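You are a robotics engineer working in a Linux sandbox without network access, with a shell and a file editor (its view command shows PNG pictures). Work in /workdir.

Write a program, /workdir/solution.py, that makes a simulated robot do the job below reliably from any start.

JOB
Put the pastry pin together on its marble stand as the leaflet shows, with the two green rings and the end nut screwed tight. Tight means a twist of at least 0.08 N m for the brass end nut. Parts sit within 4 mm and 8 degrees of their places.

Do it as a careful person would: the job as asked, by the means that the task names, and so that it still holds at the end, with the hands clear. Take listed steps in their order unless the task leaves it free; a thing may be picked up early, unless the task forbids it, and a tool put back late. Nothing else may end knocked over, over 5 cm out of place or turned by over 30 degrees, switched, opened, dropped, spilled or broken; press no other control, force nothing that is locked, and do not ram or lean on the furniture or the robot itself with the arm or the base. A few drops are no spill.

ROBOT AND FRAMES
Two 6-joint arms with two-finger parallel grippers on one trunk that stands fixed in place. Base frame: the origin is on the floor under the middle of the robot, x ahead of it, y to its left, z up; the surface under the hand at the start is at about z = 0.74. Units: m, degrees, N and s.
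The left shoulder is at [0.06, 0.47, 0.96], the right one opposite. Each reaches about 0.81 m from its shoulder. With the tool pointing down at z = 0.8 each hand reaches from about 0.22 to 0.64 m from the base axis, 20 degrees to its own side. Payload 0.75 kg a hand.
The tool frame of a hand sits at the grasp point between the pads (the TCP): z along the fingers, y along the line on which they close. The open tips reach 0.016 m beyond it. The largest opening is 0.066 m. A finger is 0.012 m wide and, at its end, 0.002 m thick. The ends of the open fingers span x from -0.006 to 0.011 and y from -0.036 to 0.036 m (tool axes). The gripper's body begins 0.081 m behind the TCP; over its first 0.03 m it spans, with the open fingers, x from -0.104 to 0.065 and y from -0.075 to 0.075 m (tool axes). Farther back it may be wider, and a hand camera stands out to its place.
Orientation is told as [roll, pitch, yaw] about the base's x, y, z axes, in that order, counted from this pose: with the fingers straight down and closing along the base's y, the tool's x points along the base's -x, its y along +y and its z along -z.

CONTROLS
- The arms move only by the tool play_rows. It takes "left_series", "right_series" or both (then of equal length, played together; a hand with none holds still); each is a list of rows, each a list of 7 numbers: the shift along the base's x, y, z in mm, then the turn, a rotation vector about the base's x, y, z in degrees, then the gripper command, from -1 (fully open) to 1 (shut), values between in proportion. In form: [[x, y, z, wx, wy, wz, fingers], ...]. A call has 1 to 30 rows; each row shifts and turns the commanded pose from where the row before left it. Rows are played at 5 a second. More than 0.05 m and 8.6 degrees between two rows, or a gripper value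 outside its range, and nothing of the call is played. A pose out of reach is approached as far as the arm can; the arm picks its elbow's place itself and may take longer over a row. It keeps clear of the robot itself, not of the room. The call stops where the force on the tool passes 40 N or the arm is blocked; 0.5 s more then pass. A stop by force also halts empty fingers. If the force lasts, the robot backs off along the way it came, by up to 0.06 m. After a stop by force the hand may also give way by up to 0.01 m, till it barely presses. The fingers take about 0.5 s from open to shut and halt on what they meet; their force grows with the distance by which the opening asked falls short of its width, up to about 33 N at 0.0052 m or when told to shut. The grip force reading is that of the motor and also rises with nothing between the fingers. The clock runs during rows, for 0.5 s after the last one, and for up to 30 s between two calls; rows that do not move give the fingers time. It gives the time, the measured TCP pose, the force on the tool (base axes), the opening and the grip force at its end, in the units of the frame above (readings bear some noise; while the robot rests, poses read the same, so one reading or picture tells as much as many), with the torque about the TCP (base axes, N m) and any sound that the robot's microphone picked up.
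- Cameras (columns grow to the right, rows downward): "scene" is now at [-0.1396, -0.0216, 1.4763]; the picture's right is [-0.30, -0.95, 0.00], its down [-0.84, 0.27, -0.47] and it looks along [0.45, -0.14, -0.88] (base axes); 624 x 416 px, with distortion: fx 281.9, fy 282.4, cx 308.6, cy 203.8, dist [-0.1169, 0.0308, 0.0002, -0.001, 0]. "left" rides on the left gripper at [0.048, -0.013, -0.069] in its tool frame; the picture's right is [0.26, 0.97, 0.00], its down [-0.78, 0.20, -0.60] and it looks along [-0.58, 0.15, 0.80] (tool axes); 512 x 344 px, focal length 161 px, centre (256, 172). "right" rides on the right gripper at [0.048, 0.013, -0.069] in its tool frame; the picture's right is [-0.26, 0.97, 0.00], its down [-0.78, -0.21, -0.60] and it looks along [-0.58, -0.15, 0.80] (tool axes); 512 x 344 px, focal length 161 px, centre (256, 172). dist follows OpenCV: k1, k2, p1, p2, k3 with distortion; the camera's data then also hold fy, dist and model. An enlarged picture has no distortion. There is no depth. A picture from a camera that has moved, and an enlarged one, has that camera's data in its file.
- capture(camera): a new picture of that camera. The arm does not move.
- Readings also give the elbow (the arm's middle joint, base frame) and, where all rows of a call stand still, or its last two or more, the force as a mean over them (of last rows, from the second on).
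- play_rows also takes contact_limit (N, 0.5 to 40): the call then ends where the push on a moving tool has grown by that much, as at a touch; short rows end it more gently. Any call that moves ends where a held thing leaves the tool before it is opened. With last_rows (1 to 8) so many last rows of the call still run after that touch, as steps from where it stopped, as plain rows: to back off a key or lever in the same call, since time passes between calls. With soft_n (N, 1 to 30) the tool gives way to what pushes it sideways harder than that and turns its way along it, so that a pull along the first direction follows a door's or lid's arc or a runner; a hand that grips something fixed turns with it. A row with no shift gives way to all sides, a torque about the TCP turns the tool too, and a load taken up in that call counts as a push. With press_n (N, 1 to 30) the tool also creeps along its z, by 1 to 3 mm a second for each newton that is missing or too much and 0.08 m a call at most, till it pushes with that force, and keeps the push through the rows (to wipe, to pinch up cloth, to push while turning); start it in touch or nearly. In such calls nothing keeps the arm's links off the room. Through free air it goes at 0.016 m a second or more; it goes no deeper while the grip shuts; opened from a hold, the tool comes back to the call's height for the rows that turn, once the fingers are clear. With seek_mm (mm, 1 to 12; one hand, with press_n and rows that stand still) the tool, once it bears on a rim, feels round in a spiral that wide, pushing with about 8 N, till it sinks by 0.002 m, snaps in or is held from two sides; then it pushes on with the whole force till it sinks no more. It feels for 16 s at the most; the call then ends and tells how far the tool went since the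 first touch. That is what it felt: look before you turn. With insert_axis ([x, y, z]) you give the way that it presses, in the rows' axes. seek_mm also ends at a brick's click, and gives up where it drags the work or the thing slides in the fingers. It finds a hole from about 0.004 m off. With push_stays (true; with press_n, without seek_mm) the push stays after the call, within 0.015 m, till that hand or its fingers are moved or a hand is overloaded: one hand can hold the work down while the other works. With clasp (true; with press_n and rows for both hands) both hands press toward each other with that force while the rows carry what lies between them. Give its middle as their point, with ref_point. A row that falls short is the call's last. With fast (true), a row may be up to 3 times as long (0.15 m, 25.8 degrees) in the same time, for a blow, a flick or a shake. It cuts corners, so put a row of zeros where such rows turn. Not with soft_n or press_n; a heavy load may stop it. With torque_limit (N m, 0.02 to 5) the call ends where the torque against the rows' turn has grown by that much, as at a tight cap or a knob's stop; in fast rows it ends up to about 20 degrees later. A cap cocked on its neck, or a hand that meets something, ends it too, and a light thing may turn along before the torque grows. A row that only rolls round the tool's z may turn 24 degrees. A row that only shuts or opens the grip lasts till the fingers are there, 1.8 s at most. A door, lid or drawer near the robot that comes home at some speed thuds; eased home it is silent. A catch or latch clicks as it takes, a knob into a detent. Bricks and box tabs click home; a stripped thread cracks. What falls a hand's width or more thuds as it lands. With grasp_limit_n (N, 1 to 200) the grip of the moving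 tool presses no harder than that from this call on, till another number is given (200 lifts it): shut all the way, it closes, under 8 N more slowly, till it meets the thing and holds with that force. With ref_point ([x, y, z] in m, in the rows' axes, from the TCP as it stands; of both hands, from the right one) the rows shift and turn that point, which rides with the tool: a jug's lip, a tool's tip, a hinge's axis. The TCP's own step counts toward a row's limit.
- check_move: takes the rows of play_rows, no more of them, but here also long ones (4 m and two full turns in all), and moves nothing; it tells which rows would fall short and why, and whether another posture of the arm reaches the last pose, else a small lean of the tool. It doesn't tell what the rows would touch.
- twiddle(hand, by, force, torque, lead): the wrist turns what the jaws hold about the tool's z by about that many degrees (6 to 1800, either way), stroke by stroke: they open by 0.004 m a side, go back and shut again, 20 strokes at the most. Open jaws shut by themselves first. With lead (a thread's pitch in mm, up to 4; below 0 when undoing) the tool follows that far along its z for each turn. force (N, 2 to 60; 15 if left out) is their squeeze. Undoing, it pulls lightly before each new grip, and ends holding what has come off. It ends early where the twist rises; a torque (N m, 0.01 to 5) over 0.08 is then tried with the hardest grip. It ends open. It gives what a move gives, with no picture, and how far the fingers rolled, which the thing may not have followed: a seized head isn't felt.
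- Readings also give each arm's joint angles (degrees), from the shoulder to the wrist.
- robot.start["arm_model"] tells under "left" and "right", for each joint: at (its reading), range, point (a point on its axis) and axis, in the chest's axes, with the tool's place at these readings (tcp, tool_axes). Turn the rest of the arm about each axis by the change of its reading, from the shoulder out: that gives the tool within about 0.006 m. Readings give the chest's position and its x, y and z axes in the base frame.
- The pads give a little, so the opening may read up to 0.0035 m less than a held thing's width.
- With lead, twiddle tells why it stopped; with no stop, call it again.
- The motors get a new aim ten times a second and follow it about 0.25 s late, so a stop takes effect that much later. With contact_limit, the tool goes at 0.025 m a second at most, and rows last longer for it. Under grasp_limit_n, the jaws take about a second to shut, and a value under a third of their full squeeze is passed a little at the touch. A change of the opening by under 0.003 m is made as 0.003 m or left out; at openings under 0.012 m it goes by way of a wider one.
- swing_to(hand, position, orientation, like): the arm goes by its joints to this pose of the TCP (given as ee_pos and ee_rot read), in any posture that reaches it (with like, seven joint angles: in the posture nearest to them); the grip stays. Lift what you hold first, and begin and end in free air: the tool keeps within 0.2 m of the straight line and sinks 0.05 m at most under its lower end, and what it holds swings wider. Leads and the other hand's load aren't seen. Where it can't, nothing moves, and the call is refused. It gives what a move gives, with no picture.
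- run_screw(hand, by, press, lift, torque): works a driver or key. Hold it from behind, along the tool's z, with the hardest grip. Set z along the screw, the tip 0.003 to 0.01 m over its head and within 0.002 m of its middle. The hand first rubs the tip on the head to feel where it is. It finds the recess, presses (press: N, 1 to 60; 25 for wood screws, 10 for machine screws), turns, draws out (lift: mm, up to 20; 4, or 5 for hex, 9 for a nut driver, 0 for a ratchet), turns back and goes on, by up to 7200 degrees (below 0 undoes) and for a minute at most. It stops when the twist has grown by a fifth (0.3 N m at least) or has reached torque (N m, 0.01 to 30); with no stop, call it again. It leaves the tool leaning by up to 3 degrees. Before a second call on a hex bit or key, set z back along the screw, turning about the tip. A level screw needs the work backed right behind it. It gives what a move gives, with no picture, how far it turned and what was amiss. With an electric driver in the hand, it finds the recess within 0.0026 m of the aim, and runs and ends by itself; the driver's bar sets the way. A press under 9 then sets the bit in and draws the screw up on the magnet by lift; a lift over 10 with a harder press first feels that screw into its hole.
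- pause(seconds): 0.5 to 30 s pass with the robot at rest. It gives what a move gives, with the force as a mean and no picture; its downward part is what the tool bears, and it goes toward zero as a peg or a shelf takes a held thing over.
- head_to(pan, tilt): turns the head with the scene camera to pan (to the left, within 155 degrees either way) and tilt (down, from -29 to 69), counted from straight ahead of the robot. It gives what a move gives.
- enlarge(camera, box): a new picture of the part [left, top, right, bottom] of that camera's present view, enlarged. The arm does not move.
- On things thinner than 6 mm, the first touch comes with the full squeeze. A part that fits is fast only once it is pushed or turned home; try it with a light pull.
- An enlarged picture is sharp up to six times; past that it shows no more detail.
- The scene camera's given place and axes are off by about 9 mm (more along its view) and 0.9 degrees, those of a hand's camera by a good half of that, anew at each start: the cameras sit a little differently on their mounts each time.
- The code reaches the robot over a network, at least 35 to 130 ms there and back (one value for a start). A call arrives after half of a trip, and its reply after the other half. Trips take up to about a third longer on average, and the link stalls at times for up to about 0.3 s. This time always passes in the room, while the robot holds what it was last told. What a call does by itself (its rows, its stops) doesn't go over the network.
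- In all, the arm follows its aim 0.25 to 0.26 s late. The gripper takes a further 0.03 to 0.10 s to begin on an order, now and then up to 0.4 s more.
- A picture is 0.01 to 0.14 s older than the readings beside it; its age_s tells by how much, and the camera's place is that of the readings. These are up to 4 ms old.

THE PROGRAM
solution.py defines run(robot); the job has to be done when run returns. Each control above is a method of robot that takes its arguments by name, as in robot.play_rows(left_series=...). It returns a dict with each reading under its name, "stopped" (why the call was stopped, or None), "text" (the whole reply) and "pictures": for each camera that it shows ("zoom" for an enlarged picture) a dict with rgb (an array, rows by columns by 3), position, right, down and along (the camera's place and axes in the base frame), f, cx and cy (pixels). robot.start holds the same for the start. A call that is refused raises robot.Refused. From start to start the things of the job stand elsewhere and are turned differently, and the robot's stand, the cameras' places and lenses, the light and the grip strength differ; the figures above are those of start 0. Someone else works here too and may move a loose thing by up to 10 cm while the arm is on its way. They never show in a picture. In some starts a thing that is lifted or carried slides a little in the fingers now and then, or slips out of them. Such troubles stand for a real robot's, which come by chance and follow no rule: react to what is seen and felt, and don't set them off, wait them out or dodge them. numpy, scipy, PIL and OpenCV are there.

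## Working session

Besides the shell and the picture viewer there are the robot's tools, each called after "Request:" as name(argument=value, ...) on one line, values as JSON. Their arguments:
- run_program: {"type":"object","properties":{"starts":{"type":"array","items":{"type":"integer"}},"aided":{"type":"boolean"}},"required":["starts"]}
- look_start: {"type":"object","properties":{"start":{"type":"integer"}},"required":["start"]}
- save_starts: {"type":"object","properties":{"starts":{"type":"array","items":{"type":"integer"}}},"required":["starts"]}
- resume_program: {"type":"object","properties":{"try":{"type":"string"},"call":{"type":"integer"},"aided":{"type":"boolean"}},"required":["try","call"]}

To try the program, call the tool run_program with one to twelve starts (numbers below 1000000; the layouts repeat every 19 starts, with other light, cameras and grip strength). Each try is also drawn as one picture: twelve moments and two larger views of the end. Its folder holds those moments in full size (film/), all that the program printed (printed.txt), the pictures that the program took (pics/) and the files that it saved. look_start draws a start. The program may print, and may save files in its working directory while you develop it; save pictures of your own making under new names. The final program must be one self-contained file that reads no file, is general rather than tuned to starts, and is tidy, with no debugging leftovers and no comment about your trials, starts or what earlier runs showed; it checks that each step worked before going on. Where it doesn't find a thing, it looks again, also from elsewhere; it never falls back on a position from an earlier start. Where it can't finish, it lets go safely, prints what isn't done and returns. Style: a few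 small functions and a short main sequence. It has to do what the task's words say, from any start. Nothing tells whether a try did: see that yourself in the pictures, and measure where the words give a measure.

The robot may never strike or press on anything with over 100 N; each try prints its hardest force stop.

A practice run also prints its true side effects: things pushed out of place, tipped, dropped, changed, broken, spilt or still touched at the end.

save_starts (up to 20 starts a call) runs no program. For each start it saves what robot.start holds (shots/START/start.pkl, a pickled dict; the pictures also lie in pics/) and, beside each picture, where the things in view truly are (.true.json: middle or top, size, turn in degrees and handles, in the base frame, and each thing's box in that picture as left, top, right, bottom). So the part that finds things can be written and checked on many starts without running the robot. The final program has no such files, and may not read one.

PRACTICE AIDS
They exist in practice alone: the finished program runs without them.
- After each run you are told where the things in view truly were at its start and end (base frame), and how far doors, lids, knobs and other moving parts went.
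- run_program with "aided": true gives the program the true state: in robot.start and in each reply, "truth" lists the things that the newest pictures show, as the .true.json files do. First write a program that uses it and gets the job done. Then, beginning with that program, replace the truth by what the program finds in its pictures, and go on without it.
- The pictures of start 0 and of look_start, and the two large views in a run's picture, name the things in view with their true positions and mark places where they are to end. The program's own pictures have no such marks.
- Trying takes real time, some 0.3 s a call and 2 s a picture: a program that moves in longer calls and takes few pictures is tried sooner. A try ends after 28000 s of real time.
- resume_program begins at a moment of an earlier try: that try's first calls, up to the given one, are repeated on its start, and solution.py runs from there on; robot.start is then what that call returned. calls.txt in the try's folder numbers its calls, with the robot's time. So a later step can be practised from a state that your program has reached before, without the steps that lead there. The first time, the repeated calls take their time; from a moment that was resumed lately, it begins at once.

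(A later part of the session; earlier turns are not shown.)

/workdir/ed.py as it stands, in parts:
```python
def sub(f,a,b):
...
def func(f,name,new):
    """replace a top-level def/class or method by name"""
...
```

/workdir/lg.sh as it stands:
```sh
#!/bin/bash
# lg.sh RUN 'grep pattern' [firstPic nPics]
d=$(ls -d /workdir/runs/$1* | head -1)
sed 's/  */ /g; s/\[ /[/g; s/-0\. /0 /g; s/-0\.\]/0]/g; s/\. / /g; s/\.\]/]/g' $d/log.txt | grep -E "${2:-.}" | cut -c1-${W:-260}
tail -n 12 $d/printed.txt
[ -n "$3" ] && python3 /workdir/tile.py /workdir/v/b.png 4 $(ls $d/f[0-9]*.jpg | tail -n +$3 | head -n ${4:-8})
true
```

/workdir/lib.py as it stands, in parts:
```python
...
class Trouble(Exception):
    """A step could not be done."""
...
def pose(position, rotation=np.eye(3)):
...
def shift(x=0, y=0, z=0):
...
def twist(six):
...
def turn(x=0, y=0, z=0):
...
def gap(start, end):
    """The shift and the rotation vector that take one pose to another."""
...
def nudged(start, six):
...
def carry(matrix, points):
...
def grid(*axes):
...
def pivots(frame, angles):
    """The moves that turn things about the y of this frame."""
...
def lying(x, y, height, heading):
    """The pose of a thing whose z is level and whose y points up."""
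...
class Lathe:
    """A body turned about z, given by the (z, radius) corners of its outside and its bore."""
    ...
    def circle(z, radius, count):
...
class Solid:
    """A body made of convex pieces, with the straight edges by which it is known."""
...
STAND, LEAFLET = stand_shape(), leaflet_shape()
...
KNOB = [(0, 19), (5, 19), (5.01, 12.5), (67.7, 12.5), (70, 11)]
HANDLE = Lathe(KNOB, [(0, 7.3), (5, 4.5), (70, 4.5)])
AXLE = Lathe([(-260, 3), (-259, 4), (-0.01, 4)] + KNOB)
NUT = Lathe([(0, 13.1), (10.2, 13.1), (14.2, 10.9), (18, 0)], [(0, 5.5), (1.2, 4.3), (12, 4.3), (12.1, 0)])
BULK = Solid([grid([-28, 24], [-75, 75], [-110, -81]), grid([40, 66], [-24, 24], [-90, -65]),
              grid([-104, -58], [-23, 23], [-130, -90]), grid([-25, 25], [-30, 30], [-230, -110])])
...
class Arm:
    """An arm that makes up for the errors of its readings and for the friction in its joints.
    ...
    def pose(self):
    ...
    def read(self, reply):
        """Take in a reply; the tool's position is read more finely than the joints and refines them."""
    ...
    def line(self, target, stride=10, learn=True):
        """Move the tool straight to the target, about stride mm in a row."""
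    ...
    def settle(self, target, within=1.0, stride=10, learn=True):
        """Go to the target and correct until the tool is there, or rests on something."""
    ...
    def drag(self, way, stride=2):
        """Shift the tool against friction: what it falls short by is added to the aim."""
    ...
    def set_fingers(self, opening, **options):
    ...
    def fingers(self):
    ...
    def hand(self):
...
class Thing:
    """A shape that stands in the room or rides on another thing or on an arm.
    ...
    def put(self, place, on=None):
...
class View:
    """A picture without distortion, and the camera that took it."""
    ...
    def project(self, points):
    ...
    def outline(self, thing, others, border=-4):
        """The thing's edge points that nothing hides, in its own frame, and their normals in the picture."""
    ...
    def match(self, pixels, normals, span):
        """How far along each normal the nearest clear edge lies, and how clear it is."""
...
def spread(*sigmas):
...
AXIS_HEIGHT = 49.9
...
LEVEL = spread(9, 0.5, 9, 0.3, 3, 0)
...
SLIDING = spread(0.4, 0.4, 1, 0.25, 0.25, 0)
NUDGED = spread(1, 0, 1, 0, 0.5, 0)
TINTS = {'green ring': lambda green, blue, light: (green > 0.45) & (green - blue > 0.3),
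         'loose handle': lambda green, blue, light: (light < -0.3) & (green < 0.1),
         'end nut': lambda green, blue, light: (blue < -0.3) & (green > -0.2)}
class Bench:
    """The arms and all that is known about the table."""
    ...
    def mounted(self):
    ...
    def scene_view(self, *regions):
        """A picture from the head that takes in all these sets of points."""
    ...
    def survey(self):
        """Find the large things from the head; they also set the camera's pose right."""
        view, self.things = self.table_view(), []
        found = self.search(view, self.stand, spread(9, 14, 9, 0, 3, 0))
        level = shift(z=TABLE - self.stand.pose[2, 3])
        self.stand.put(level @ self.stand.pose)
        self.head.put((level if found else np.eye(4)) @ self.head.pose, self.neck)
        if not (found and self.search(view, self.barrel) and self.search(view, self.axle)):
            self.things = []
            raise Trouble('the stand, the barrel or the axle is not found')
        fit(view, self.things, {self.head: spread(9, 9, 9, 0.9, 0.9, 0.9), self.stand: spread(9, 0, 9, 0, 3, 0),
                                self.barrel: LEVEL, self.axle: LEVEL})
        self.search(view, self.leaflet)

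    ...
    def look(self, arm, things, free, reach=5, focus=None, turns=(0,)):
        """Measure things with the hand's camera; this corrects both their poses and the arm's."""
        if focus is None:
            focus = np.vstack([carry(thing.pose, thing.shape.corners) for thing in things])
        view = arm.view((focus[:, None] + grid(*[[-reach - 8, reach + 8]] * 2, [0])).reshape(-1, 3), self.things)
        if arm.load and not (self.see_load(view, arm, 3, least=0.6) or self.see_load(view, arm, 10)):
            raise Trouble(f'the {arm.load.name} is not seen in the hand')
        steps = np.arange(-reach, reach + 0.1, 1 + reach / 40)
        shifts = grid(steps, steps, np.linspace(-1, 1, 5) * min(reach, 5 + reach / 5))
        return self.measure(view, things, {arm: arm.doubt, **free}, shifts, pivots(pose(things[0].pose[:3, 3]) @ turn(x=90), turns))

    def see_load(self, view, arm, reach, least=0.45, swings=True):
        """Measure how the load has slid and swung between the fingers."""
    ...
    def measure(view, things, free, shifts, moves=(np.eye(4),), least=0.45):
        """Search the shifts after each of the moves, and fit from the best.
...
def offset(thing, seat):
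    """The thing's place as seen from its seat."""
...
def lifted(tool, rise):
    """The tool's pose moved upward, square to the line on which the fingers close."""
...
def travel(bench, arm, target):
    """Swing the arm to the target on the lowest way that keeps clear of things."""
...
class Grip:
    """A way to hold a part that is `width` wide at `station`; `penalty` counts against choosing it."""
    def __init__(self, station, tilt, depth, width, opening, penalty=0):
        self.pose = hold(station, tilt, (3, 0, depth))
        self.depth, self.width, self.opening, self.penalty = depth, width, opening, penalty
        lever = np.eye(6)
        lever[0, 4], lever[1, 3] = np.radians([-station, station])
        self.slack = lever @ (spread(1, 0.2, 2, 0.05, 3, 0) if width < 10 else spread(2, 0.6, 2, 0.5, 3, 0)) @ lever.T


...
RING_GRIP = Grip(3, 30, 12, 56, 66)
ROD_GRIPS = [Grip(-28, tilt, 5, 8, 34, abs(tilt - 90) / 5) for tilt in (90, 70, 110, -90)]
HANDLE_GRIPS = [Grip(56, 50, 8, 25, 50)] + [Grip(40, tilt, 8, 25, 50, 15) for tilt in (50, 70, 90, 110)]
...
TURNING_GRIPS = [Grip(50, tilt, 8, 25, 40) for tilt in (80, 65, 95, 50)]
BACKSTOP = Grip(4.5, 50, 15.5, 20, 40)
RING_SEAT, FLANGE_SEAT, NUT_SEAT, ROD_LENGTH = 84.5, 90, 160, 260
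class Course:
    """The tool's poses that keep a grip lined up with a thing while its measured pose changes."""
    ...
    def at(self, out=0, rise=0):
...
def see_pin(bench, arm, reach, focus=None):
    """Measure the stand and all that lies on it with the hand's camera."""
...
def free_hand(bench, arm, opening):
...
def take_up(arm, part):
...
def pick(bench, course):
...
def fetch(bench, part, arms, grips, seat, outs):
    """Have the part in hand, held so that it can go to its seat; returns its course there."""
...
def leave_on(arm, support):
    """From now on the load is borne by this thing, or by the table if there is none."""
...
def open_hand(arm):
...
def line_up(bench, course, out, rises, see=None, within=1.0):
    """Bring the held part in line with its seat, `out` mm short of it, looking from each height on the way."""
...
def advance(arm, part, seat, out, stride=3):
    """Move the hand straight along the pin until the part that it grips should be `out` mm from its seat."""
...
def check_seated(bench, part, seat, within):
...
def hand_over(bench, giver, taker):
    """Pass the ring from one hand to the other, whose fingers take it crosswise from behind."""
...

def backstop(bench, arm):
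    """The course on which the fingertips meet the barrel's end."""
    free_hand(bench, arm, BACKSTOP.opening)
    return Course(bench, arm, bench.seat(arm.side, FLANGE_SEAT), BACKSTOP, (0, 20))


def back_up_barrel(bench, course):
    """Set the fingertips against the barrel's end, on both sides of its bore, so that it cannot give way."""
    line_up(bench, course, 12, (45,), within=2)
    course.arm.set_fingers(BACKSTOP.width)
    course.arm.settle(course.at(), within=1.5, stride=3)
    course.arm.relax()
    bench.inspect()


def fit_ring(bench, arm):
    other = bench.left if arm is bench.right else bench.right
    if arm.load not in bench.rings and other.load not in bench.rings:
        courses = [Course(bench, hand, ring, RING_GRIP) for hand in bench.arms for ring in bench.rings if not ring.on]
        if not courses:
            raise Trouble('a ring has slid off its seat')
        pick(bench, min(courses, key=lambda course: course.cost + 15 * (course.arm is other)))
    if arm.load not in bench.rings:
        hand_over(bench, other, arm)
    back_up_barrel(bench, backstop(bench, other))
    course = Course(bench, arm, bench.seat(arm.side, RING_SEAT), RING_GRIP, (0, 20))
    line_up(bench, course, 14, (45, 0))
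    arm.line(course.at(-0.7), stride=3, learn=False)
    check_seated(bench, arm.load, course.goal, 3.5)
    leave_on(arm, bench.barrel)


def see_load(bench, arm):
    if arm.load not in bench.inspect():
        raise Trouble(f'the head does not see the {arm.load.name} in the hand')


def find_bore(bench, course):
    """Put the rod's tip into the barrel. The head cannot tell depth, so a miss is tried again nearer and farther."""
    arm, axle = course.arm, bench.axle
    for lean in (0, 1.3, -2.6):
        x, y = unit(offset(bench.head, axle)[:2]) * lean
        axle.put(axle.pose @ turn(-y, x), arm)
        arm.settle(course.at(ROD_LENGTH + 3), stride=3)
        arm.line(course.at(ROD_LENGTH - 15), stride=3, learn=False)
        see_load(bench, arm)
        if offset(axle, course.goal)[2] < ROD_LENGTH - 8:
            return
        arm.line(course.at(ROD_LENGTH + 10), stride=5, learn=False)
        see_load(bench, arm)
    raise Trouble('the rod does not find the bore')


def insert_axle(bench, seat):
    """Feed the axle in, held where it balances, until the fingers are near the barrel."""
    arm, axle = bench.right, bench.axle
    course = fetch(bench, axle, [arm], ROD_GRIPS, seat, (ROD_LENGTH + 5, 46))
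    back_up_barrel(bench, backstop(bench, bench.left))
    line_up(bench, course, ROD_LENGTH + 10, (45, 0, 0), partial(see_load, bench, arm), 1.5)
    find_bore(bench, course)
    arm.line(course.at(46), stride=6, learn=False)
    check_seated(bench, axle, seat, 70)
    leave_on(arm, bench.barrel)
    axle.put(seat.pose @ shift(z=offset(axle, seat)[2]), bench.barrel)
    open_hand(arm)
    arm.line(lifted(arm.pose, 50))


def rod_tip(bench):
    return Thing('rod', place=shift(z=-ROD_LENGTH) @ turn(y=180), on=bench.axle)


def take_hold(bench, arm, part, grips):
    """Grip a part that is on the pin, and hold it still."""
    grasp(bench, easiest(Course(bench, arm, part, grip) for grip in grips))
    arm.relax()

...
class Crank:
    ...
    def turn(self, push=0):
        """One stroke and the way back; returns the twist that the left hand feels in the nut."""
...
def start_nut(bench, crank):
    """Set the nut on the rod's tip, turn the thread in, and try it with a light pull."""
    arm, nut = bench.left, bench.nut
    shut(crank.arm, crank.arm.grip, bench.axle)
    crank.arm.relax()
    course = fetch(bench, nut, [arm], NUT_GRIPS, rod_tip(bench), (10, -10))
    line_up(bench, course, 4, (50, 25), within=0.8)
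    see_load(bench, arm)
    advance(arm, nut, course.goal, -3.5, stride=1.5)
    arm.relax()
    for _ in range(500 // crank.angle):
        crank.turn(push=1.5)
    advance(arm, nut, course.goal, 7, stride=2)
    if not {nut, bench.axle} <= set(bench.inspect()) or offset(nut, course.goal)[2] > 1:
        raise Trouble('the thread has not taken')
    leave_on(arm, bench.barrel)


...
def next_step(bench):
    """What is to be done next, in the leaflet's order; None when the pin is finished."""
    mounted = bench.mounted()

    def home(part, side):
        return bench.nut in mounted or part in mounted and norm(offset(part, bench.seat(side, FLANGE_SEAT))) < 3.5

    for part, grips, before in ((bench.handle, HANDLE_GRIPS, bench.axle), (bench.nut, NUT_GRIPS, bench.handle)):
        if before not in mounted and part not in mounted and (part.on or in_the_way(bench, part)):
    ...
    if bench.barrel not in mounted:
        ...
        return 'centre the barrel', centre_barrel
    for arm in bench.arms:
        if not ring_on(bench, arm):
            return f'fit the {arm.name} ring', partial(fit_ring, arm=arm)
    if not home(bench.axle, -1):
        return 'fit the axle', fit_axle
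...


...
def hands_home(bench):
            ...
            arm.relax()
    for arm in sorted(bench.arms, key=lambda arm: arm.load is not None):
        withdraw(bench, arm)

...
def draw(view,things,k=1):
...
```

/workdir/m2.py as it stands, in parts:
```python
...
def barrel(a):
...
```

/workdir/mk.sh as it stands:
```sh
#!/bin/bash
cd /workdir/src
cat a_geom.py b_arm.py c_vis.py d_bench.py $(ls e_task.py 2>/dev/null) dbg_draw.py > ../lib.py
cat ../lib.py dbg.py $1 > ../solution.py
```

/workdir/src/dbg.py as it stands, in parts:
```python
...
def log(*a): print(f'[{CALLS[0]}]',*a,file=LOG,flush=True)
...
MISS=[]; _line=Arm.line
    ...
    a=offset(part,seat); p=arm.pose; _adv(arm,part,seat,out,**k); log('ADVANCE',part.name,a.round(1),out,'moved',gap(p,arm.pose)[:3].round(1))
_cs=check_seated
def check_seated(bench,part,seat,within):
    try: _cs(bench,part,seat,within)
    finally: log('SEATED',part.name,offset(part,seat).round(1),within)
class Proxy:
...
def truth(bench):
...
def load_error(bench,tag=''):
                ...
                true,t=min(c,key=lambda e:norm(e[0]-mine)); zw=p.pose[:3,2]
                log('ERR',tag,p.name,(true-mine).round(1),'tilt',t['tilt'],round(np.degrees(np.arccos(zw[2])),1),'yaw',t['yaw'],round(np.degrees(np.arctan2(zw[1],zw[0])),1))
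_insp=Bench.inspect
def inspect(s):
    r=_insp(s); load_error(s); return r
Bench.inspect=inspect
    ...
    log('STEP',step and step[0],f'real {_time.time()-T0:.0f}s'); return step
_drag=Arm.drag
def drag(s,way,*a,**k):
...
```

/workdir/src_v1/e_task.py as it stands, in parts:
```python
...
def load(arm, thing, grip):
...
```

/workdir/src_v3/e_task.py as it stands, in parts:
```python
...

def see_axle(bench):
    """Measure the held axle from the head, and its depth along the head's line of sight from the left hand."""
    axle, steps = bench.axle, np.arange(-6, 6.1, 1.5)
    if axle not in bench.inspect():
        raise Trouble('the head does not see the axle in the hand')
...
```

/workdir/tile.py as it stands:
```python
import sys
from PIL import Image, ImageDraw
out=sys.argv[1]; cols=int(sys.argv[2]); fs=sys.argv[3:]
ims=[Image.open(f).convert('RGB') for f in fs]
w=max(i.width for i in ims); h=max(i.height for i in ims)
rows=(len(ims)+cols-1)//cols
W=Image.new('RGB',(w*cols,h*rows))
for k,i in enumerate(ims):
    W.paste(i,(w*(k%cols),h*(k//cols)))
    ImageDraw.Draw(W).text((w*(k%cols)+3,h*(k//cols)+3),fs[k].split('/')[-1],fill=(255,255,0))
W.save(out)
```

```bash
cd /workdir && cat > /tmp/e.py <<'E'
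from ed import *
sub('e',"BACKSTOP = Grip(4.5, 50, 15.5, 20, 40)","PRESSING_GRIP = Grip(0, 50, 15.5, 12, 40)")
func('e','backstop','')
func('e','back_up_barrel','''
def hold_down(bench, arm):
    """Press the barrel into the stand with the fingertips, so that it cannot slide."""
    free_hand(bench, arm, PRESSING_GRIP.opening)
    top = Thing('barrel', place=shift(y=29) @ turn(y=90 - 90 * arm.side) @ shift(z=42), on=bench.cradle)
    course = Course(bench, arm, top, PRESSING_GRIP)
    travel(bench, arm, course.at(rise=45))
    see_pin(bench, arm, 10)
    arm.set_fingers(PRESSING_GRIP.width)
    arm.settle(shift(z=6) @ course.at(), within=2, stride=7)
    arm.line(shift(z=-7) @ course.at(), stride=2, learn=False)
''')
func('e','fit_ring','''
def fit_ring(bench, arm):
    other, seat = bench.left if arm is bench.right else bench.right, bench.seat(arm.side, RING_SEAT)
    if arm.load not in bench.rings and other.load not in bench.rings:
        courses = [Course(bench, hand, ring, RING_GRIP) for hand in bench.arms for ring in bench.rings if not ring.on]
        if not courses:
            raise Trouble('a ring has slid off its seat')
        pick(bench, min(courses, key=lambda course: course.cost + 15 * (course.arm is other)))
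    if arm.load not in bench.rings:
        hand_over(bench, other, arm)
    course = Course(bench, arm, seat, RING_GRIP, (0, 20))
    travel(bench, arm, course.at(22, 45))
    hold_down(bench, other)
    line_up(bench, course, 14, (45, 0))
    arm.line(course.at(-1), stride=3, learn=False)
    see_load(bench, arm)
    if offset(arm.load, seat)[2] > 1:
        arm.drag(-seat.pose[:3, 2] * offset(arm.load, seat)[2])
    check_seated(bench, arm.load, seat, 3.5)
    leave_on(arm, bench.barrel)
''')
func('e','insert_axle','''
def insert_axle(bench, seat):
    """Feed the axle in, held where it balances, until the fingers are near the barrel.

    The shut fingers hide the barrel from the hand's camera, so the empty hand takes its bearings first.
    """
    arm, axle = bench.right, bench.axle
    if not arm.load:
        arm.set_fingers(66)
        for out in (ROD_LENGTH / 2, ROD_LENGTH):
            travel(bench, arm, Course(bench, arm, seat, ROD_GRIPS[0], (out,)).at(out, 60))
            see_pin(bench, arm, 20)
    course = fetch(bench, axle, [arm], ROD_GRIPS, seat, (ROD_LENGTH + 5, 46))
    travel(bench, arm, course.at(ROD_LENGTH + 18, 45))
    hold_down(bench, bench.left)
    line_up(bench, course, ROD_LENGTH + 10, (45, 0, 0), partial(see_load, bench, arm), 1.5)
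    find_bore(bench, course)
    arm.line(course.at(46), stride=6, learn=False)
    leave_on(arm, bench.barrel)
    axle.put(seat.pose @ shift(z=offset(axle, seat)[2]), bench.barrel)
    open_hand(arm)
    arm.line(lifted(arm.pose, 50))
''')
sub('e',"back_up_barrel(bench, backstop(bench, bench.left))","hold_down(bench, bench.left)")
sub('g',"""    for arm in bench.arms:
        if arm.load:
            p=""","""    g=sorted([np.array(t['centre'])*1000 for t in LAST if 'green' in t['name'] and abs(t['centre'][2]-0.79)<0.003],key=lambda c:c[1])
    if len(g)==2 and 160<norm(g[1]-g[0])<175: S=lying(*np.array(st[0]['centre'][:2])*1000,AXIS_HEIGHT,np.degrees(np.arctan2(*(g[1]-g[0])[1::-1])))
    for arm in bench.arms:
        if arm.load:
            p=""")
sub('g',"_drag=Arm.drag","""_hd=hold_down
def hold_down(bench,arm):
    _hd(bench,arm); log('PRESS',arm.name,MISS[-1],arm.reply[arm.name+'_ft_force'])
_drag=Arm.drag""")
E
python3 - <<'E'
import sys; sys.path.insert(0,'/workdir'); exec(open('/tmp/e.py').read())
E
cat > src/x_e.py <<'E'
RESUME='039_start32/c224'
_l2=Arm.line; B=[]
_fa=fit_axle
def fit_axle(bench):
    B[:]=[bench]
    try: _fa(bench)
    except Exception: log(traceback.format_exc())
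    truth(bench); raise SystemExit
def line2(self,target,stride=10,learn=True):
    g=gap(self.pose,target)
    if B and self.load is B[0].axle and not learn and norm(g[:3])>100:
        s=self.pose; truth(B[0])
        for k in range(1,7):
            _l2(self,nudged(s,g*k/6),stride,learn); log('part',k,gap(self.pose,nudged(s,g*k/6)).round(1),self.reply['right_ft_force']); truth(B[0])
    else: _l2(self,target,stride,learn)
Arm.line=line2
_hd2=hold_down
def hold_down(bench,arm):
    bench.scene_view(carry(bench.axle.pose,AXLE.corners),carry(bench.stand.pose,STAND.corners)) if 0 else bench.scene_view(np.vstack([carry(t.pose,t.shape.corners) for t in (bench.stand,bench.axle)])); load_error(bench,'arm only'); log(bench.right.error.round(1)); _hd2(bench,arm)
E
./mk.sh x_e.py
```

```text
(no output)
```

Request:
resume_program(try="039_start32", call=224, aided=true)

```text
start 32: the program ran to its end; ended at 502 s after 53 calls; force stops 0; side effects: pin barrel is still touched; pin axle is still touched; picture: runs/042_start32/film.png
truly, at the start (base frame, m): marble pin stand middle [0.568, -0.005, 0.762], turned 99.0 degrees; pin barrel middle [0.466, 0.035, 0.781], turned -179.0 degrees; green gauge ring middle [0.542, 0.11, 0.744], turned 89.0 degrees; green gauge ring middle [0.486, -0.217, 0.744], turned -167.0 degrees; handled axle middle [0.399, -0.017, 0.766], turned 87.0 degrees; loose pin handle middle [0.452, 0.235, 0.775], turned -152.0 degrees; brass end nut middle [0.362, 0.23, 0.749], turned 49.0 degrees; tamarind ball middle [0.49, 0.367, 0.755], turned -97.0 degrees; orange gauge ring middle [0.575, 0.265, 0.744], turned -90.0 degrees; coconut tart middle [0.575, 0.367, 0.751], turned -90.0 degrees; coconut tart middle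 [0.49, 0.443, 0.751], turned -97.0 degrees; notched rest middle [0.437, -0.016, 0.754], turned -89.0 degrees; coconut drop middle [0.575, 0.443, 0.754], turned -90.0 degrees; pink coconut square middle [0.66, 0.367, 0.754], turned -83.0 degrees; pink coconut square middle [0.66, 0.443, 0.754], turned -83.0 degrees; orange gauge ring middle [0.575, -0.195, 0.744], turned -90.0 degrees
truly, at the end (base frame, m): marble pin stand middle [0.569, -0.005, 0.762], turned 99.0 degrees; pin barrel middle [0.569, -0.011, 0.79], turned 9.0 degrees; green gauge ring middle [0.556, 0.073, 0.789], turned -171.0 degrees; green gauge ring middle [0.583, -0.095, 0.789], turned -171.0 degrees; handled axle middle [0.619, -0.274, 0.782], turned -175.0 degrees; loose pin handle middle [0.407, 0.362, 0.775], turned 179.0 degrees; brass end nut middle [0.362, 0.23, 0.749], turned 49.0 degrees; notched rest middle [0.436, -0.016, 0.754], turned -89.0 degrees; orange gauge ring middle [0.575, -0.195, 0.744], turned -90.0 degrees; pastry pin leaflet middle [0.747, -0.033, 0.873], turned -94.0 degrees; orange gauge ring middle [0.575, 0.265, 0.744], turned -90.0 degrees; coconut tart middle [0.575, 0.367, 0.751], turned -90.0 degrees; tamarind ball middle [0.49, 0.367, 0.755], turned -97.0 degrees; pink coconut square middle [0.66, 0.367, 0.754], turned -83.0 degrees; coconut drop middle [0.575, 0.443, 0.754], turned -90.0 degrees; coconut tart middle [0.49, 0.443, 0.751], turned -97.0 degrees
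```

```bash
cd /workdir && W=150 ./lg.sh 042 'ERR|PRESS|part|TRUE|Error|File|TROUB|f... right|scene [0-9.]* axle|DRAG|\] \[' | sed 's/TRUE [^|]*//; s/| loose.*//; s/ stand.*//' | tail -n +2
```

```text
[230] | barrel [0 0 -6] t90 | green [0 -1 79] t90 | green [-1 -1 -91] t90 | axle [169 -24 16] t90 
[233] f003 right 0.78 right[1.2 -0.4 0.4 -0.1 -0.2 -0.2]
[235] f004 right 0.75 right[0.8 -0.2 0.3 0 0 -0.1]
[238] f005 right 0.83 right[0 0 0 0 0 0] axle[1.1 1.3 0 0 0 0 ]
[240] f006 right 0.87 right[0 0 0 0 0 0] axle[0.5 -0.1 0 0.1 0 0.1]
[245] ERR arm only axle [-0.3 3.5 1.5] tilt 91 89.1 yaw -174.0 -81.3
[245] [1.1 0.6 -0.5 -3.9 0.8 3.3 14.1 3.4 1.1 0.1 -0.2 0 0 0.1 0.1]
[251] PRESS left [-1.7 1.2 -4.3]0.5 [-0.5, 0.4, 6.3]
[253] f008 scene 0.62 axle[-1.2 -0.3 -2.8 0 -1.7 0 ]
[253] ERR axle [-4.8 -1.4 -1.2] tilt 91 90.8 yaw -173.0 -80.5
[255] f009 scene 0.62 axle[-5.2 -0.3 -3.7 0 0.5 0 ]
[255] ERR axle [-5.4 -3.8 -6.2] tilt 92 88.8 yaw -178.0 -80.9
[259] f010 scene 0.74 axle[4.3 -0.3 -3.8 0 1.3 0 ]
[259] ERR axle [-5.7 -5.4 -1.7] tilt 92 88.1 yaw -177.0 -81.6
[263] f011 scene 0.82 axle[-0.3 0 -0.4 0 -0.3 0 ]
[263] ERR axle [-5.3 -5.4 -2.6] tilt 90 88.9 yaw -173.0 -81.6
[265] f012 scene 0.81 axle[1.4 -0.1 -0.2 0 -0.5 0 ]
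[265] ERR axle [-6.6 -6.1 -1 ] tilt 90 89.5 yaw -172.0 -80.9
[268] f013 scene 0.8 axle[-1.7 0 0.8 0 -0.2 0 ]
[268] ERR axle [-3.4 -4 -2.6] tilt 89 88.9 yaw -169.0 -81.6
[270] f014 scene 0.72 axle[1.1 -0.1 -0.5 0 -0.4 0 ]
[270] ERR axle [-4.6 -4.3 -2.3] tilt 89 89.3 yaw -169.0 -80.9
[274] f015 scene 0.78 axle[0.4 0 0.3 0 0.1 0 ]
[274] ERR axle [-6.8 -7.6 -2.3] tilt 92 88.7 yaw -178.0 -81.8
[276] f016 scene 0.74 axle[-0.3 0 -0.5 0 0 0 ]
[276] ERR axle [-6.6 -8.1 -2.1] tilt 91 89.4 yaw -175.0 -80.6
[276] TROUBLE the rod does not find the bore @ find_bore < insert_axle < fit_axle < fit_axle < run < run
 File "solution.py", line 1568, in fit_axle
 File "solution.py", line 1237, in fit_axle
 File "solution.py", line 1204, in insert_axle
 File "solution.py", line 1186, in find_bore
[277] | barrel [1 0 -6] t90 | green [1 -1 79] t90 | green [0 -1 -91] t90 | axle [-8 -8 -274] t91 
```

```bash
cd /workdir && cat > t6.py <<'E'
import sys,pickle,types
exec(open('lib.py').read())
def restore(path):
    class U(pickle.Unpickler):
        def persistent_load(s,p): return R if p=='robot' else globals()[p[1:]]
    R=types.SimpleNamespace()
    with open('/workdir/runs/'+path+'.pkl','rb') as f:
        _,R.start=pickle.load(f); return U(f).load()
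if __name__=='__main__':
    b=restore('039_start32/c224'); arm=b.right; arm.opening=5.0; arm.grip=ROD_GRIPS[0]; print(arm.camera.local[:3,3]); outs=[]
    for k,hide in ((0,0),(3,0),(0,1),(3,1)):
        pic=dict(b.robot.start['pictures']['right']); pic['rgb']=cv2.imread(f'runs/041_start32/r{k}.png')[...,::-1].copy()
        take_up(arm,b.axle); scr=[arm.fingers()]
        if hide: scr.append(Thing('x',Solid([grid([-400,-10],[-20,20],[-30,40])]),on=arm))
        v=View(arm.camera,pic,scr); p0=inv(arm.pose)@b.axle.pose
        arm.grip.slack=Grip(-28,90,5,12,34).slack
        for r in (6,3,3):
            q=b.see_load(v,arm,r); p=inv(arm.pose)@b.axle.pose; print(k,hide,round(q,2),gap(p0,p).round(2),carry(p,np.array([0,0,-260.])).round(1))
        im=cv2.resize(draw(v,[b.axle]),None,fx=1.2,fy=1.2); t=v.project(carry(b.axle.pose,np.array([[0,0,-260.]])))[0]*1.2*im.shape[1]/(512*1.2); cv2.circle(im,tuple(t.astype(int)),3,(255,255,0),1); outs.append(im)
    cv2.imwrite('v/b.png',np.hstack(outs[1::2])[...,::-1])
E
python3 t6.py
```

```text
[ 41.75   8.63 -61.95]
0 0 0.79 [-0.48 -0.33 -1.1  -0.   -3.6  -0.35] [-229.     1.3  -12.4]
0 0 0.76 [-0.31 -0.31 -1.43 -0.   -2.84 -0.25] [-229.     0.8   -9.3]
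0 0 0.78 [-0.56 -0.35 -1.37  0.   -4.17 -0.49] [-228.9    1.9  -15.3]
3 0 0.85 [ 0.01 -0.37 -0.97  0.   -0.64  0.17] [-229.    -1.2    1.1]
3 0 0.91 [-0.04 -0.36 -1.11  0.   -0.92  0.13] [-229.    -1.    -0.3]
3 0 0.92 [-0.04 -0.36 -1.12  0.   -0.93  0.13] [-229.    -0.9   -0.3]
0 1 0.76 [ 0.09 -0.34 -0.98 -0.   -0.35  0.12] [-228.9   -0.9    2.4]
0 1 0.9 [ 0.11 -0.35 -1.1  -0.   -0.36  0.19] [-228.9   -1.2    2.3]
0 1 0.9 [ 0.11 -0.36 -1.14 -0.   -0.36  0.24] [-228.9   -1.4    2.2]
3 1 0.71 [-0.09 -0.38 -0.97 -0.   -1.16  0.  ] [-229.    -0.4   -1.2]
3 1 0.83 [-0.04 -0.38 -1.11 -0.   -0.91  0.1 ] [-229.    -0.8   -0.2]
3 1 0.73 [-0.05 -0.38 -1.17 -0.   -0.98  0.15] [-229.    -1.1   -0.6]
```

View /workdir/v/b.png

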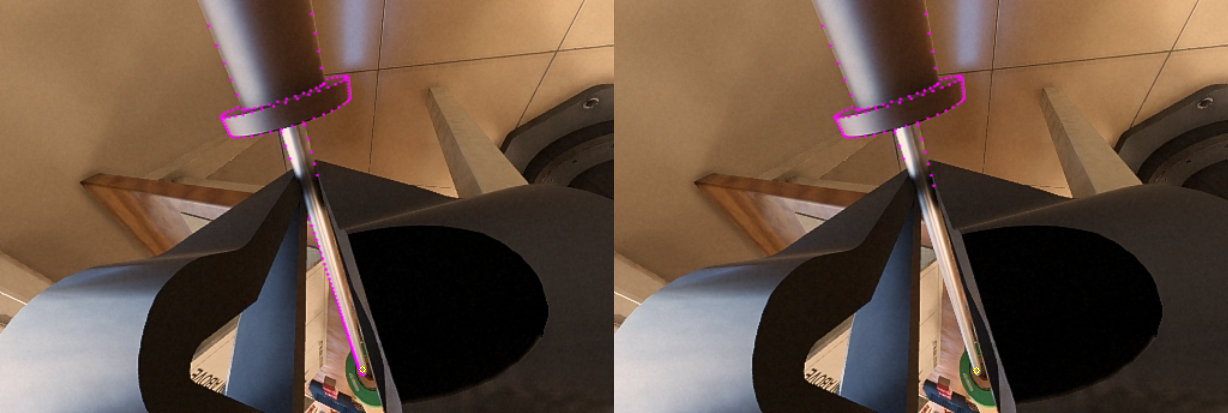

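```bash
cd /workdir && cat > /tmp/e.py <<'E'
from ed import *
sub('e','''(spread(1, 0.2, 2, 0.05, 3, 0) if width < 10 else spread(2, 0.6, 2, 0.5, 3, 0))''','spread(2, 0.6, 2, 0.5, 3, 0)')
sub('e',"for tilt in (90, 70, 110, -90)]","for tilt in (90, 70, 110)]")
sub('d',"NUDGED = spread(1, 0, 1, 0, 0.5, 0)\n","NUDGED = spread(1, 0, 1, 0, 0.5, 0)\nHEAD_ERROR = spread(9, 9, 9, 0.9, 0.9, 0.9)\n")
sub('d',"{self.head: spread(9, 9, 9, 0.9, 0.9, 0.9), self.stand: spread(9, 0, 9, 0, 3, 0),\n                                self.barrel: LEVEL, self.axle: LEVEL})","{self.head: HEAD_ERROR, self.stand: spread(9, 0, 9, 0, 3, 0), self.barrel: LEVEL, self.axle: LEVEL})")
func('d','inspect','''
    def inspect(self, *held):
        """Measure from the head how far the parts on the pin, and these held ones, lie along it; returns those seen."""
        parts = self.mounted()
        view = self.scene_view(np.vstack([carry(t.pose, t.shape.corners * 1.1) for t in (self.stand, *parts, *held)]))
        view.screens, steps = self.things + self.left.hand() + self.right.hand(), np.arange(-12, 12.1, 0.75)
        view.camera = Thing('scene', place=self.head.pose)
        if not self.measure(view, [self.stand], {view.camera: HEAD_ERROR / 4}, grid(steps, steps, [0])):
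            raise Trouble('the head does not see the stand')
        along = steps[:, None] * self.stand.pose[:3, 2]
        return [part for part in (*parts, *held)
                if self.measure(view, [part] + [ring for ring in self.rings if ring.on is part], {part: SLIDING * 9}, along)]
''')
func('d','see_load','''
    def see_load(self, view, arm):
        """Measure how the load has slid and swung between the fingers; the axle is known by its handle."""
        shown = Thing('axle', HANDLE, on=self.axle) if arm.load is self.axle else arm.load
        swing = min(2.5, 330 / np.ptp(shown.shape.corners, axis=0).max())
        for reach, least in ((3, 0.6), (10, 0.45)):
            steps = np.arange(-reach, reach + 0.1)
            shifts, moves = grid(steps, [-1, 0, 1], steps) @ arm.pose[:3, :3].T, pivots(arm.pose @ shift(z=arm.grip.depth), steps * swing)
            if self.measure(view, [shown], {arm.load: arm.grip.slack * reach / 3}, shifts, moves, least):
                return
        raise Trouble(f'the {arm.load.name} is not seen in the hand')
''')
sub('d','''        if arm.load and not (self.see_load(view, arm, 3, least=0.6) or self.see_load(view, arm, 10)):
            raise Trouble(f'the {arm.load.name} is not seen in the hand')
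''','''        if arm.load:
            self.see_load(view, arm)
''')
func('e','check_seated','''
def distance_left(bench, part, seat):
    """How far the head sees the part from its seat."""
    if part not in bench.inspect(*[part] * (part.on in bench.arms)) or norm(offset(part, seat)[:2]) > 6:
        raise Trouble(f'the {part.name} is not seen in line with its seat')
    return offset(part, seat)[2]


def check_seated(bench, part, seat, within):
    if distance_left(bench, part, seat) > within:
        raise Trouble(f'the {part.name} has not gone onto its seat')
''')
func('e','see_load','''
def see_axle(bench):
    bench.see_load(bench.right.view(carry(bench.axle.pose, HANDLE.corners * [1.3, 1.3, 0.4])), bench.right)
''')
func('e','find_bore','''
def find_bore(bench, course):
    """Put the rod's tip into the barrel; a miss is tried again a little aside."""
    arm = course.arm
    for x, y in ((0, 0), (0, 4.5), (0, -4.5), (4.5, 0), (-4.5, 0)):
        aside = pose(bench.cradle.pose[:3, :3] @ [x, y, 0])
        arm.settle(aside @ course.at(ROD_LENGTH + 3), stride=3)
        arm.line(aside @ course.at(ROD_LENGTH - 15), stride=3, learn=False)
        see_axle(bench)
        if bench.barrel in bench.inspect() and offset(bench.axle, course.goal)[2] < ROD_LENGTH - 8:
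            return
        arm.line(course.at(ROD_LENGTH + 10), stride=5, learn=False)
    raise Trouble('the rod does not find the bore')
''')
sub('e',"(45, 0, 0), partial(see_load, bench, arm), 1.5)","(45, 0), partial(see_axle, bench), 1.5)")
sub('e','''    arm.line(course.at(46), stride=6, learn=False)
''','''    for out in (190, 120, 46):
        arm.line(course.at(out), stride=6, learn=False)
        if offset(axle, seat)[2] > out + 25:
            raise Trouble('the rod jams in the barrel')
''')
sub('e','''    see_load(bench, arm)
    if offset(arm.load, seat)[2] > 1:
        arm.drag(-seat.pose[:3, 2] * offset(arm.load, seat)[2])
    check_seated(bench, arm.load, seat, 3.5)
''','''    if (short := distance_left(bench, arm.load, seat)) > 1.5:
        arm.drag(-seat.pose[:3, 2] * short)
        check_seated(bench, arm.load, seat, 3.5)
''')
sub('e','''    see_load(bench, arm)
    advance(arm, nut''','''    check_seated(bench, nut, course.goal, 10)
    advance(arm, nut''')
sub('e',"<= set(bench.inspect()) or","<= set(bench.inspect(nut)) or")
sub('e',"key=lambda arm: arm.load is not None)","key=lambda arm: arm.way_back is None)")
sub('g','''def inspect(s):
    r=_insp(s);''','''def inspect(s,*a):
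    r=_insp(s,*a);''')
sub('g',",'yaw',t['yaw'],round(np.degrees(np.arctan2(zw[1],zw[0])),1))",")")
sub('g','''_cs=check_seated
def check_seated(bench,part,seat,within):
    try: _cs(bench,part,seat,within)
    finally: log('SEATED',part.name,offset(part,seat).round(1),within)''','''_cs=distance_left
def distance_left(bench,part,seat):
    try: return _cs(bench,part,seat)
    finally: log('SEATED',part.name,offset(part,seat).round(1))''')
sub('g',"_hd=hold_down","""_fb=find_bore
def find_bore(bench,course):
    _fb(bench,course); log('BORE',offset(bench.axle,course.goal).round(1))
_hd=hold_down""")
E
python3 - <<'E'
import sys; sys.path.insert(0,'/workdir'); exec(open('/tmp/e.py').read())
s=open('/workdir/src/x_e.py').read().replace("norm(g[:3])>100","norm(g[:3])>40").replace("range(1,7)","range(1,3)").replace("k/6","k/2").replace("s=self.pose; truth(B[0])","s=self.pose")
open('/workdir/src/x_e.py','w').write(s)
E
./mk.sh x_e.py
```

```text
(no output)
```

Request:
resume_program(try="039_start32", call=224, aided=true)

```text
start 32: the program ran to its end; ended at 469 s after 30 calls; force stops 0; side effects: pin barrel is still touched; pin axle is still touched; picture: runs/043_start32/film.png
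truly, at the start (base frame, m): marble pin stand middle [0.568, -0.005, 0.762], turned 99.0 degrees; pin barrel middle [0.466, 0.035, 0.781], turned -179.0 degrees; green gauge ring middle [0.542, 0.11, 0.744], turned 89.0 degrees; green gauge ring middle [0.486, -0.217, 0.744], turned -167.0 degrees; handled axle middle [0.399, -0.017, 0.766], turned 87.0 degrees; loose pin handle middle [0.452, 0.235, 0.775], turned -152.0 degrees; brass end nut middle [0.362, 0.23, 0.749], turned 49.0 degrees; tamarind ball middle [0.49, 0.367, 0.755], turned -97.0 degrees; orange gauge ring middle [0.575, 0.265, 0.744], turned -90.0 degrees; coconut tart middle [0.575, 0.367, 0.751], turned -90.0 degrees; coconut tart middle [0.49, 0.443, 0.751], turned -97.0 degrees; notched rest middle [0.437, -0.016, 0.754], turned -89.0 degrees; coconut drop middle [0.575, 0.443, 0.754], turned -90.0 degrees; pink coconut square middle [0.66, 0.367, 0.754], turned -83.0 degrees; pink coconut square middle [0.66, 0.443, 0.754], turned -83.0 degrees; orange gauge ring middle [0.575, -0.195, 0.744], turned -90.0 degrees
truly, at the end (base frame, m): marble pin stand middle [0.568, -0.005, 0.762], turned 99.0 degrees; pin barrel middle [0.569, -0.011, 0.79], turned 9.0 degrees; green gauge ring middle [0.556, 0.073, 0.789], turned -171.0 degrees; green gauge ring middle [0.583, -0.095, 0.789], turned -171.0 degrees; handled axle middle [0.596, -0.281, 0.836], turned -171.0 degrees; loose pin handle middle [0.407, 0.362, 0.775], turned 179.0 degrees; brass end nut middle [0.362, 0.23, 0.749], turned 49.0 degrees; notched rest middle [0.436, -0.016, 0.754], turned -89.0 degrees; orange gauge ring middle [0.575, -0.195, 0.744], turned -90.0 degrees; pastry pin leaflet middle [0.747, -0.033, 0.873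], turned -94.0 degrees; orange gauge ring middle [0.575, 0.265, 0.744], turned -90.0 degrees; coconut tart middle [0.575, 0.367, 0.751], turned -90.0 degrees; tamarind ball middle [0.49, 0.367, 0.755], turned -97.0 degrees; pink coconut square middle [0.66, 0.367, 0.754], turned -83.0 degrees; coconut drop middle [0.575, 0.443, 0.754], turned -90.0 degrees; coconut tart middle [0.49, 0.443, 0.751], turned -97.0 degrees
```

```bash
cd /workdir && W=150 ./lg.sh 043 'ERR|PRESS|part|TRUE|Error|File|TROUB|right [0-9.]* axle|scene [0-9.]* scene|DRAG|BORE' | sed 's/TRUE [^|]*//; s/| loose.*//; s/ stand.*//' | tail -n +2
```

```text
[230] | barrel [0 0 -6] t90 | green [0 -1 79] t90 | green [-1 -1 -91] t90 | axle [169 -24 16] t90 
[245] ERR arm only axle [-0.3 3.9 1.2] tilt 91 88.9
[251] PRESS left [-1.6 -0.3 -4 ]0.5 [0.8, 0.2, 6.2]
[253] f008 right 0.47 axle[-0.3 -0.7 -0.7 0 -1.6 -0.1]
[253] f008 right 0.44 axle[-0.5 -0.3 -1.6 0 -3.2 0.4]
[253] TROUBLE the axle is not seen in the hand @ see_load < see_axle < line_up < insert_axle < fit_axle < fit_axle
 File "solution.py", line 1579, in fit_axle
 File "solution.py", line 1245, in fit_axle
 File "solution.py", line 1208, in insert_axle
 line_up(bench, course, ROD_LENGTH + 10, (45, 0), partial(see_axle, bench), 1.5)
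 File "solution.py", line 1018, in line_up
 File "solution.py", line 1177, in see_axle
 File "solution.py", line 744, in see_load
[254] | barrel [0 0 -6] t90 | green [0 -1 79] t90 | green [-1 -1 -91] t90 | axle [16 46 -277] t90 
```

```bash
cd /workdir && cp runs/043_start32/f008.jpg v/b.jpg; ls runs/043_start32/pics | tail -4
```

```text
292_zoom.json
292_zoom.png
293_scene.json
293_scene.png
```

View /workdir/v/b.jpg

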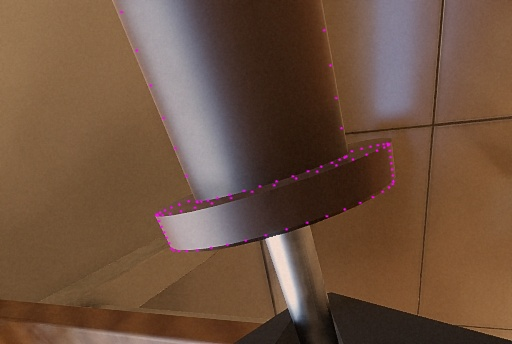

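```bash
cd /workdir && python3 -c "
import cv2,numpy as np
im=cv2.imread('runs/043_start32/pics/292_zoom.png')[100:300,130:430]
im=(255*(im/255.)**0.55).astype(np.uint8)
cv2.imwrite('v/b.png',cv2.resize(im,None,fx=3,fy=3,interpolation=cv2.INTER_CUBIC))"; cat runs/043_start32/pics/292_zoom.json | tr -d '\n ' | cut -c1-400
```

```text
{"position":[0.5774,-0.4045,0.8998],"right":[-0.9371,0.1146,-0.3297],"down":[-0.1414,0.739,0.6587],"along":[0.3191,0.6639,-0.6763],"f":354.4,"cx":314.2,"cy":378.0,"age_s":0.033}
```

View /workdir/v/b.png

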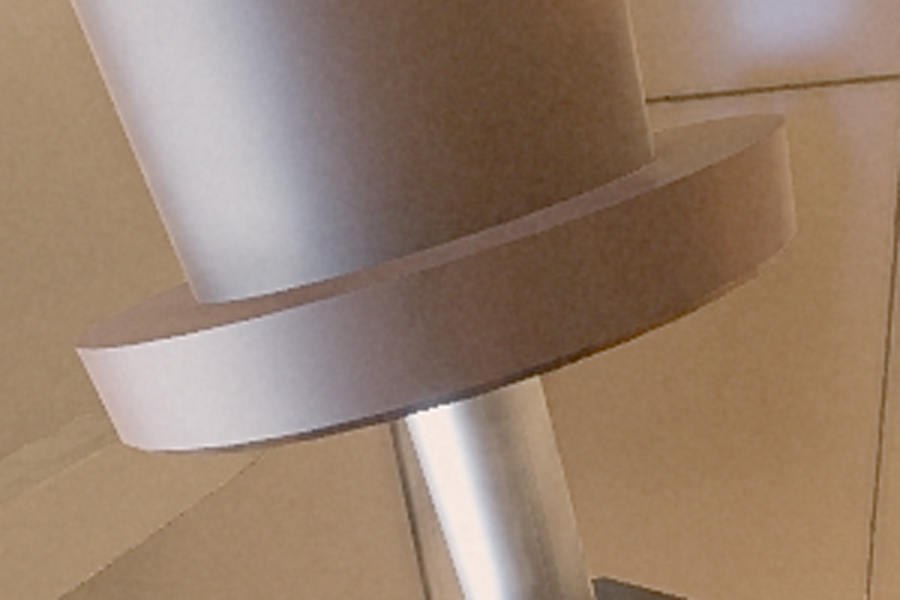

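```bash
cd /workdir && cat > t7.py <<'E'
exec(open('t6.py').read().split("if __name__")[0])
import json
b=restore('039_start32/c224'); arm=b.right; arm.opening=5.0; arm.grip=ROD_GRIPS[0]
pic=json.load(open('runs/043_start32/pics/292_zoom.json')); pic['rgb']=cv2.imread('runs/043_start32/pics/292_zoom.png')[...,::-1].copy()
v=View(arm.camera,pic,[arm.fingers()])
def trial(c,t,r):
    sh=Lathe([(-22,4),(-.01,4),(0,19-c),(c,19),(t,19),(t+.01,r),(67.7,r),(70,11)]); take_up(arm,b.axle); p0=inv(arm.pose)@b.axle.pose
    T=Thing('a',sh,on=b.axle); steps=np.arange(-3,3.1,.5)
    for k in range(2): q=b.measure(v,[T],{b.axle:arm.grip.slack},grid(steps,[-.5,0,.5],steps)@arm.pose[:3,:3].T,pivots(arm.pose@shift(z=5),[-2,-1,0,1,2]),0.1)
    pts,n=v.outline(T,[T]); m,w=v.match(v.project(carry(T.pose,pts)),n,2.5); p=inv(arm.pose)@b.axle.pose
    return round(q,2),round(float((np.minimum(abs(m),2)*w).sum()/w.sum()),2),gap(p0,p).round(2)
for c in (0.5,0.8,1,1.3):
  for t in (5,5.5,6,6.5):
    print(c,t,*trial(c,t,12.5))
for r in (12.2,12.35,12.65,12.8): print(r,*trial(1,6,r))
E
python3 t7.py
```

```text
0.5 5 0.8 0.36 [ 0.18 -0.   -2.57 -0.   -0.46  0.19]
0.5 5.5 0.61 0.46 [-0.35 -0.19 -1.98 -0.   -0.42  0.13]
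0.5 6 0.47 0.71 [-1.25 -0.41  1.91  0.   -0.25 -0.2 ]
0.5 6.5 0.42 0.78 [-2.56 -1.02  4.11  0.01 -4.28 -0.1 ]
0.8 5 0.71 0.47 [ 0.19  0.01 -2.63 -0.   -0.5   0.23]
0.8 5.5 0.65 0.62 [-0.37 -0.25 -1.77 -0.   -0.43  0.12]
0.8 6 0.56 0.57 [-0.86 -0.18 -2.02 -0.   -0.48  0.1 ]
0.8 6.5 0.4 0.82 [-1.35 -0.08  0.52  0.   -1.53  0.22]
1 5 0.65 0.48 [ 0.18  0.01 -2.58 -0.   -0.51  0.22]
1 5.5 0.66 0.55 [-0.35 -0.15 -2.13  0.   -0.36  0.11]
1 6 0.64 0.45 [-0.85 -0.15 -2.09 -0.   -0.49  0.11]
1 6.5 0.51 0.61 [-1.7  -0.32  1.55  0.   -0.21 -0.08]
1.3 5 0.64 0.48 [ 0.18 -0.01 -2.52 -0.   -0.55  0.19]
1.3 5.5 0.61 0.58 [-0.35 -0.2  -1.95 -0.   -0.42  0.12]
1.3 6 0.67 0.44 [-0.86 -0.18 -2.   -0.   -0.5   0.12]
1.3 6.5 0.56 0.57 [-1.58 -0.06  0.46 -0.   -0.15  0.12]
12.2 0.56 0.55 [-0.9  -0.22 -1.85 -0.   -0.48  0.09]
12.35 0.57 0.65 [-0.89 -0.25 -1.85 -0.   -0.45  0.07]
12.65 0.64 0.47 [-0.9  -0.28 -1.45 -0.   -0.32  0.18]
12.8 0.62 0.63 [-0.91 -0.23 -1.14 -0.   -0.25  0.23]
```

```bash
cd /workdir && python3 - <<'E'
from ed import *
sub('a',"AXLE = Lathe([(-260, 3), (-259, 4), (-0.01, 4)] + KNOB)\n","AXLE = Lathe([(-260, 3), (-259, 4), (-0.01, 4)] + KNOB)\nAXLE_END = Lathe([(-28, 4), (-0.01, 4)] + KNOB)\n")
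sub('d',"Thing('axle', HANDLE, on=self.axle)","Thing('axle', AXLE_END, on=self.axle)")
sub('d',"the axle is known by its handle.","of the axle only the near end shows.")
sub('e',"HANDLE.corners * [1.3, 1.3, 0.4]","AXLE_END.corners * [1.3, 1.3, 0.6]")
E
./mk.sh x_e.py; cat > t7.py <<'E'
exec(open('t6.py').read().split("if __name__")[0])
import json
b=restore('039_start32/c224'); arm=b.right; arm.opening=5.0; arm.grip=ROD_GRIPS[0]
pic=json.load(open('runs/043_start32/pics/292_zoom.json')); pic['rgb']=cv2.imread('runs/043_start32/pics/292_zoom.png')[...,::-1].copy()
v=View(arm.camera,pic,[arm.fingers()]); _m=Bench.measure; Q=[]
def m(*a,**k): q=_m(*a,**k); Q.append(round(q,2)); return q
b.measure=m; rng=np.random.default_rng(0)
for k in range(10):
    take_up(arm,b.axle); p0=inv(arm.pose)@b.axle.pose; Q.clear()
    e=rng.normal(size=6)*[1.5,.3,1.5,0,2,0]*(1+(k>5)); b.axle.put(b.axle.pose@shift(z=-28)@twist(e)@shift(z=28),arm); out=[]
    for r in range(2):
        try: b.see_load(v,arm)
        except Trouble: pass
        out.append(carry(inv(arm.pose)@b.axle.pose,np.array([0,0,-260.])).round(1))
    print(e.round(1)[[0,2,4]],Q,*out)
E
python3 t7.py
```

```text
[ 0.2  1.  -1.1] [np.float32(0.82), np.float32(0.83)] [-228.8   -0.5    0.7] [-228.8   -0.6    0.1]
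[ 2.  -1.1 -1.2] [np.float32(0.75), np.float32(0.75)] [-228.9   -0.9    2.4] [-228.8   -0.9    1.1]
[-3.5 -1.9 -1.1] [np.float32(0.8), np.float32(0.82)] [-228.8   -0.4   -0.2] [-228.8   -0.6   -0.1]
[ 0.6 -0.2 -1.3] [np.float32(0.75), np.float32(0.75)] [-228.9   -0.9    1.9] [-228.8   -0.9    1. ]
[ 1.4 -1.1 -0.9] [np.float32(0.76), np.float32(0.76)] [-228.9   -0.8    1.8] [-228.8   -0.9    1. ]
[-1.5 -0.2  0.4] [np.float32(0.82), np.float32(0.82)] [-228.8   -0.4    0.1] [-228.8   -0.6   -0. ]
[-2.   2.4 -5. ] [np.float32(0.82), np.float32(0.82)] [-228.8   -0.5    0.6] [-228.8   -0.6    0. ]
[4.  0.8 5.8] [np.float32(0.76), np.float32(0.75)] [-228.9   -1.     2.5] [-228.8   -1.     1.2]
[ 5.4  1.1 -0. ] [np.float32(0.74), np.float32(0.75)] [-228.9   -1.     4. ] [-228.8   -1.     1.3]
[-3.9  1.3 -4.7] [np.float32(0.77), np.float32(0.83)] [-228.8   -0.7    1. ] [-228.8   -0.7    0.2]
```

```bash
cd /workdir && python3 - <<'E'
from ed import *
func('e','see_axle','''
def see_axle(bench):
    """Measure the axle in the hand; the fit is repeated, as its small errors grow on the way to the tip."""
    view = bench.right.view(carry(bench.axle.pose, AXLE_END.corners * [1.3, 1.3, 0.6]))
    for _ in range(2):
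        bench.see_load(view, bench.right)
''')
E
./mk.sh x_e.py
```

```text
(no output)
```

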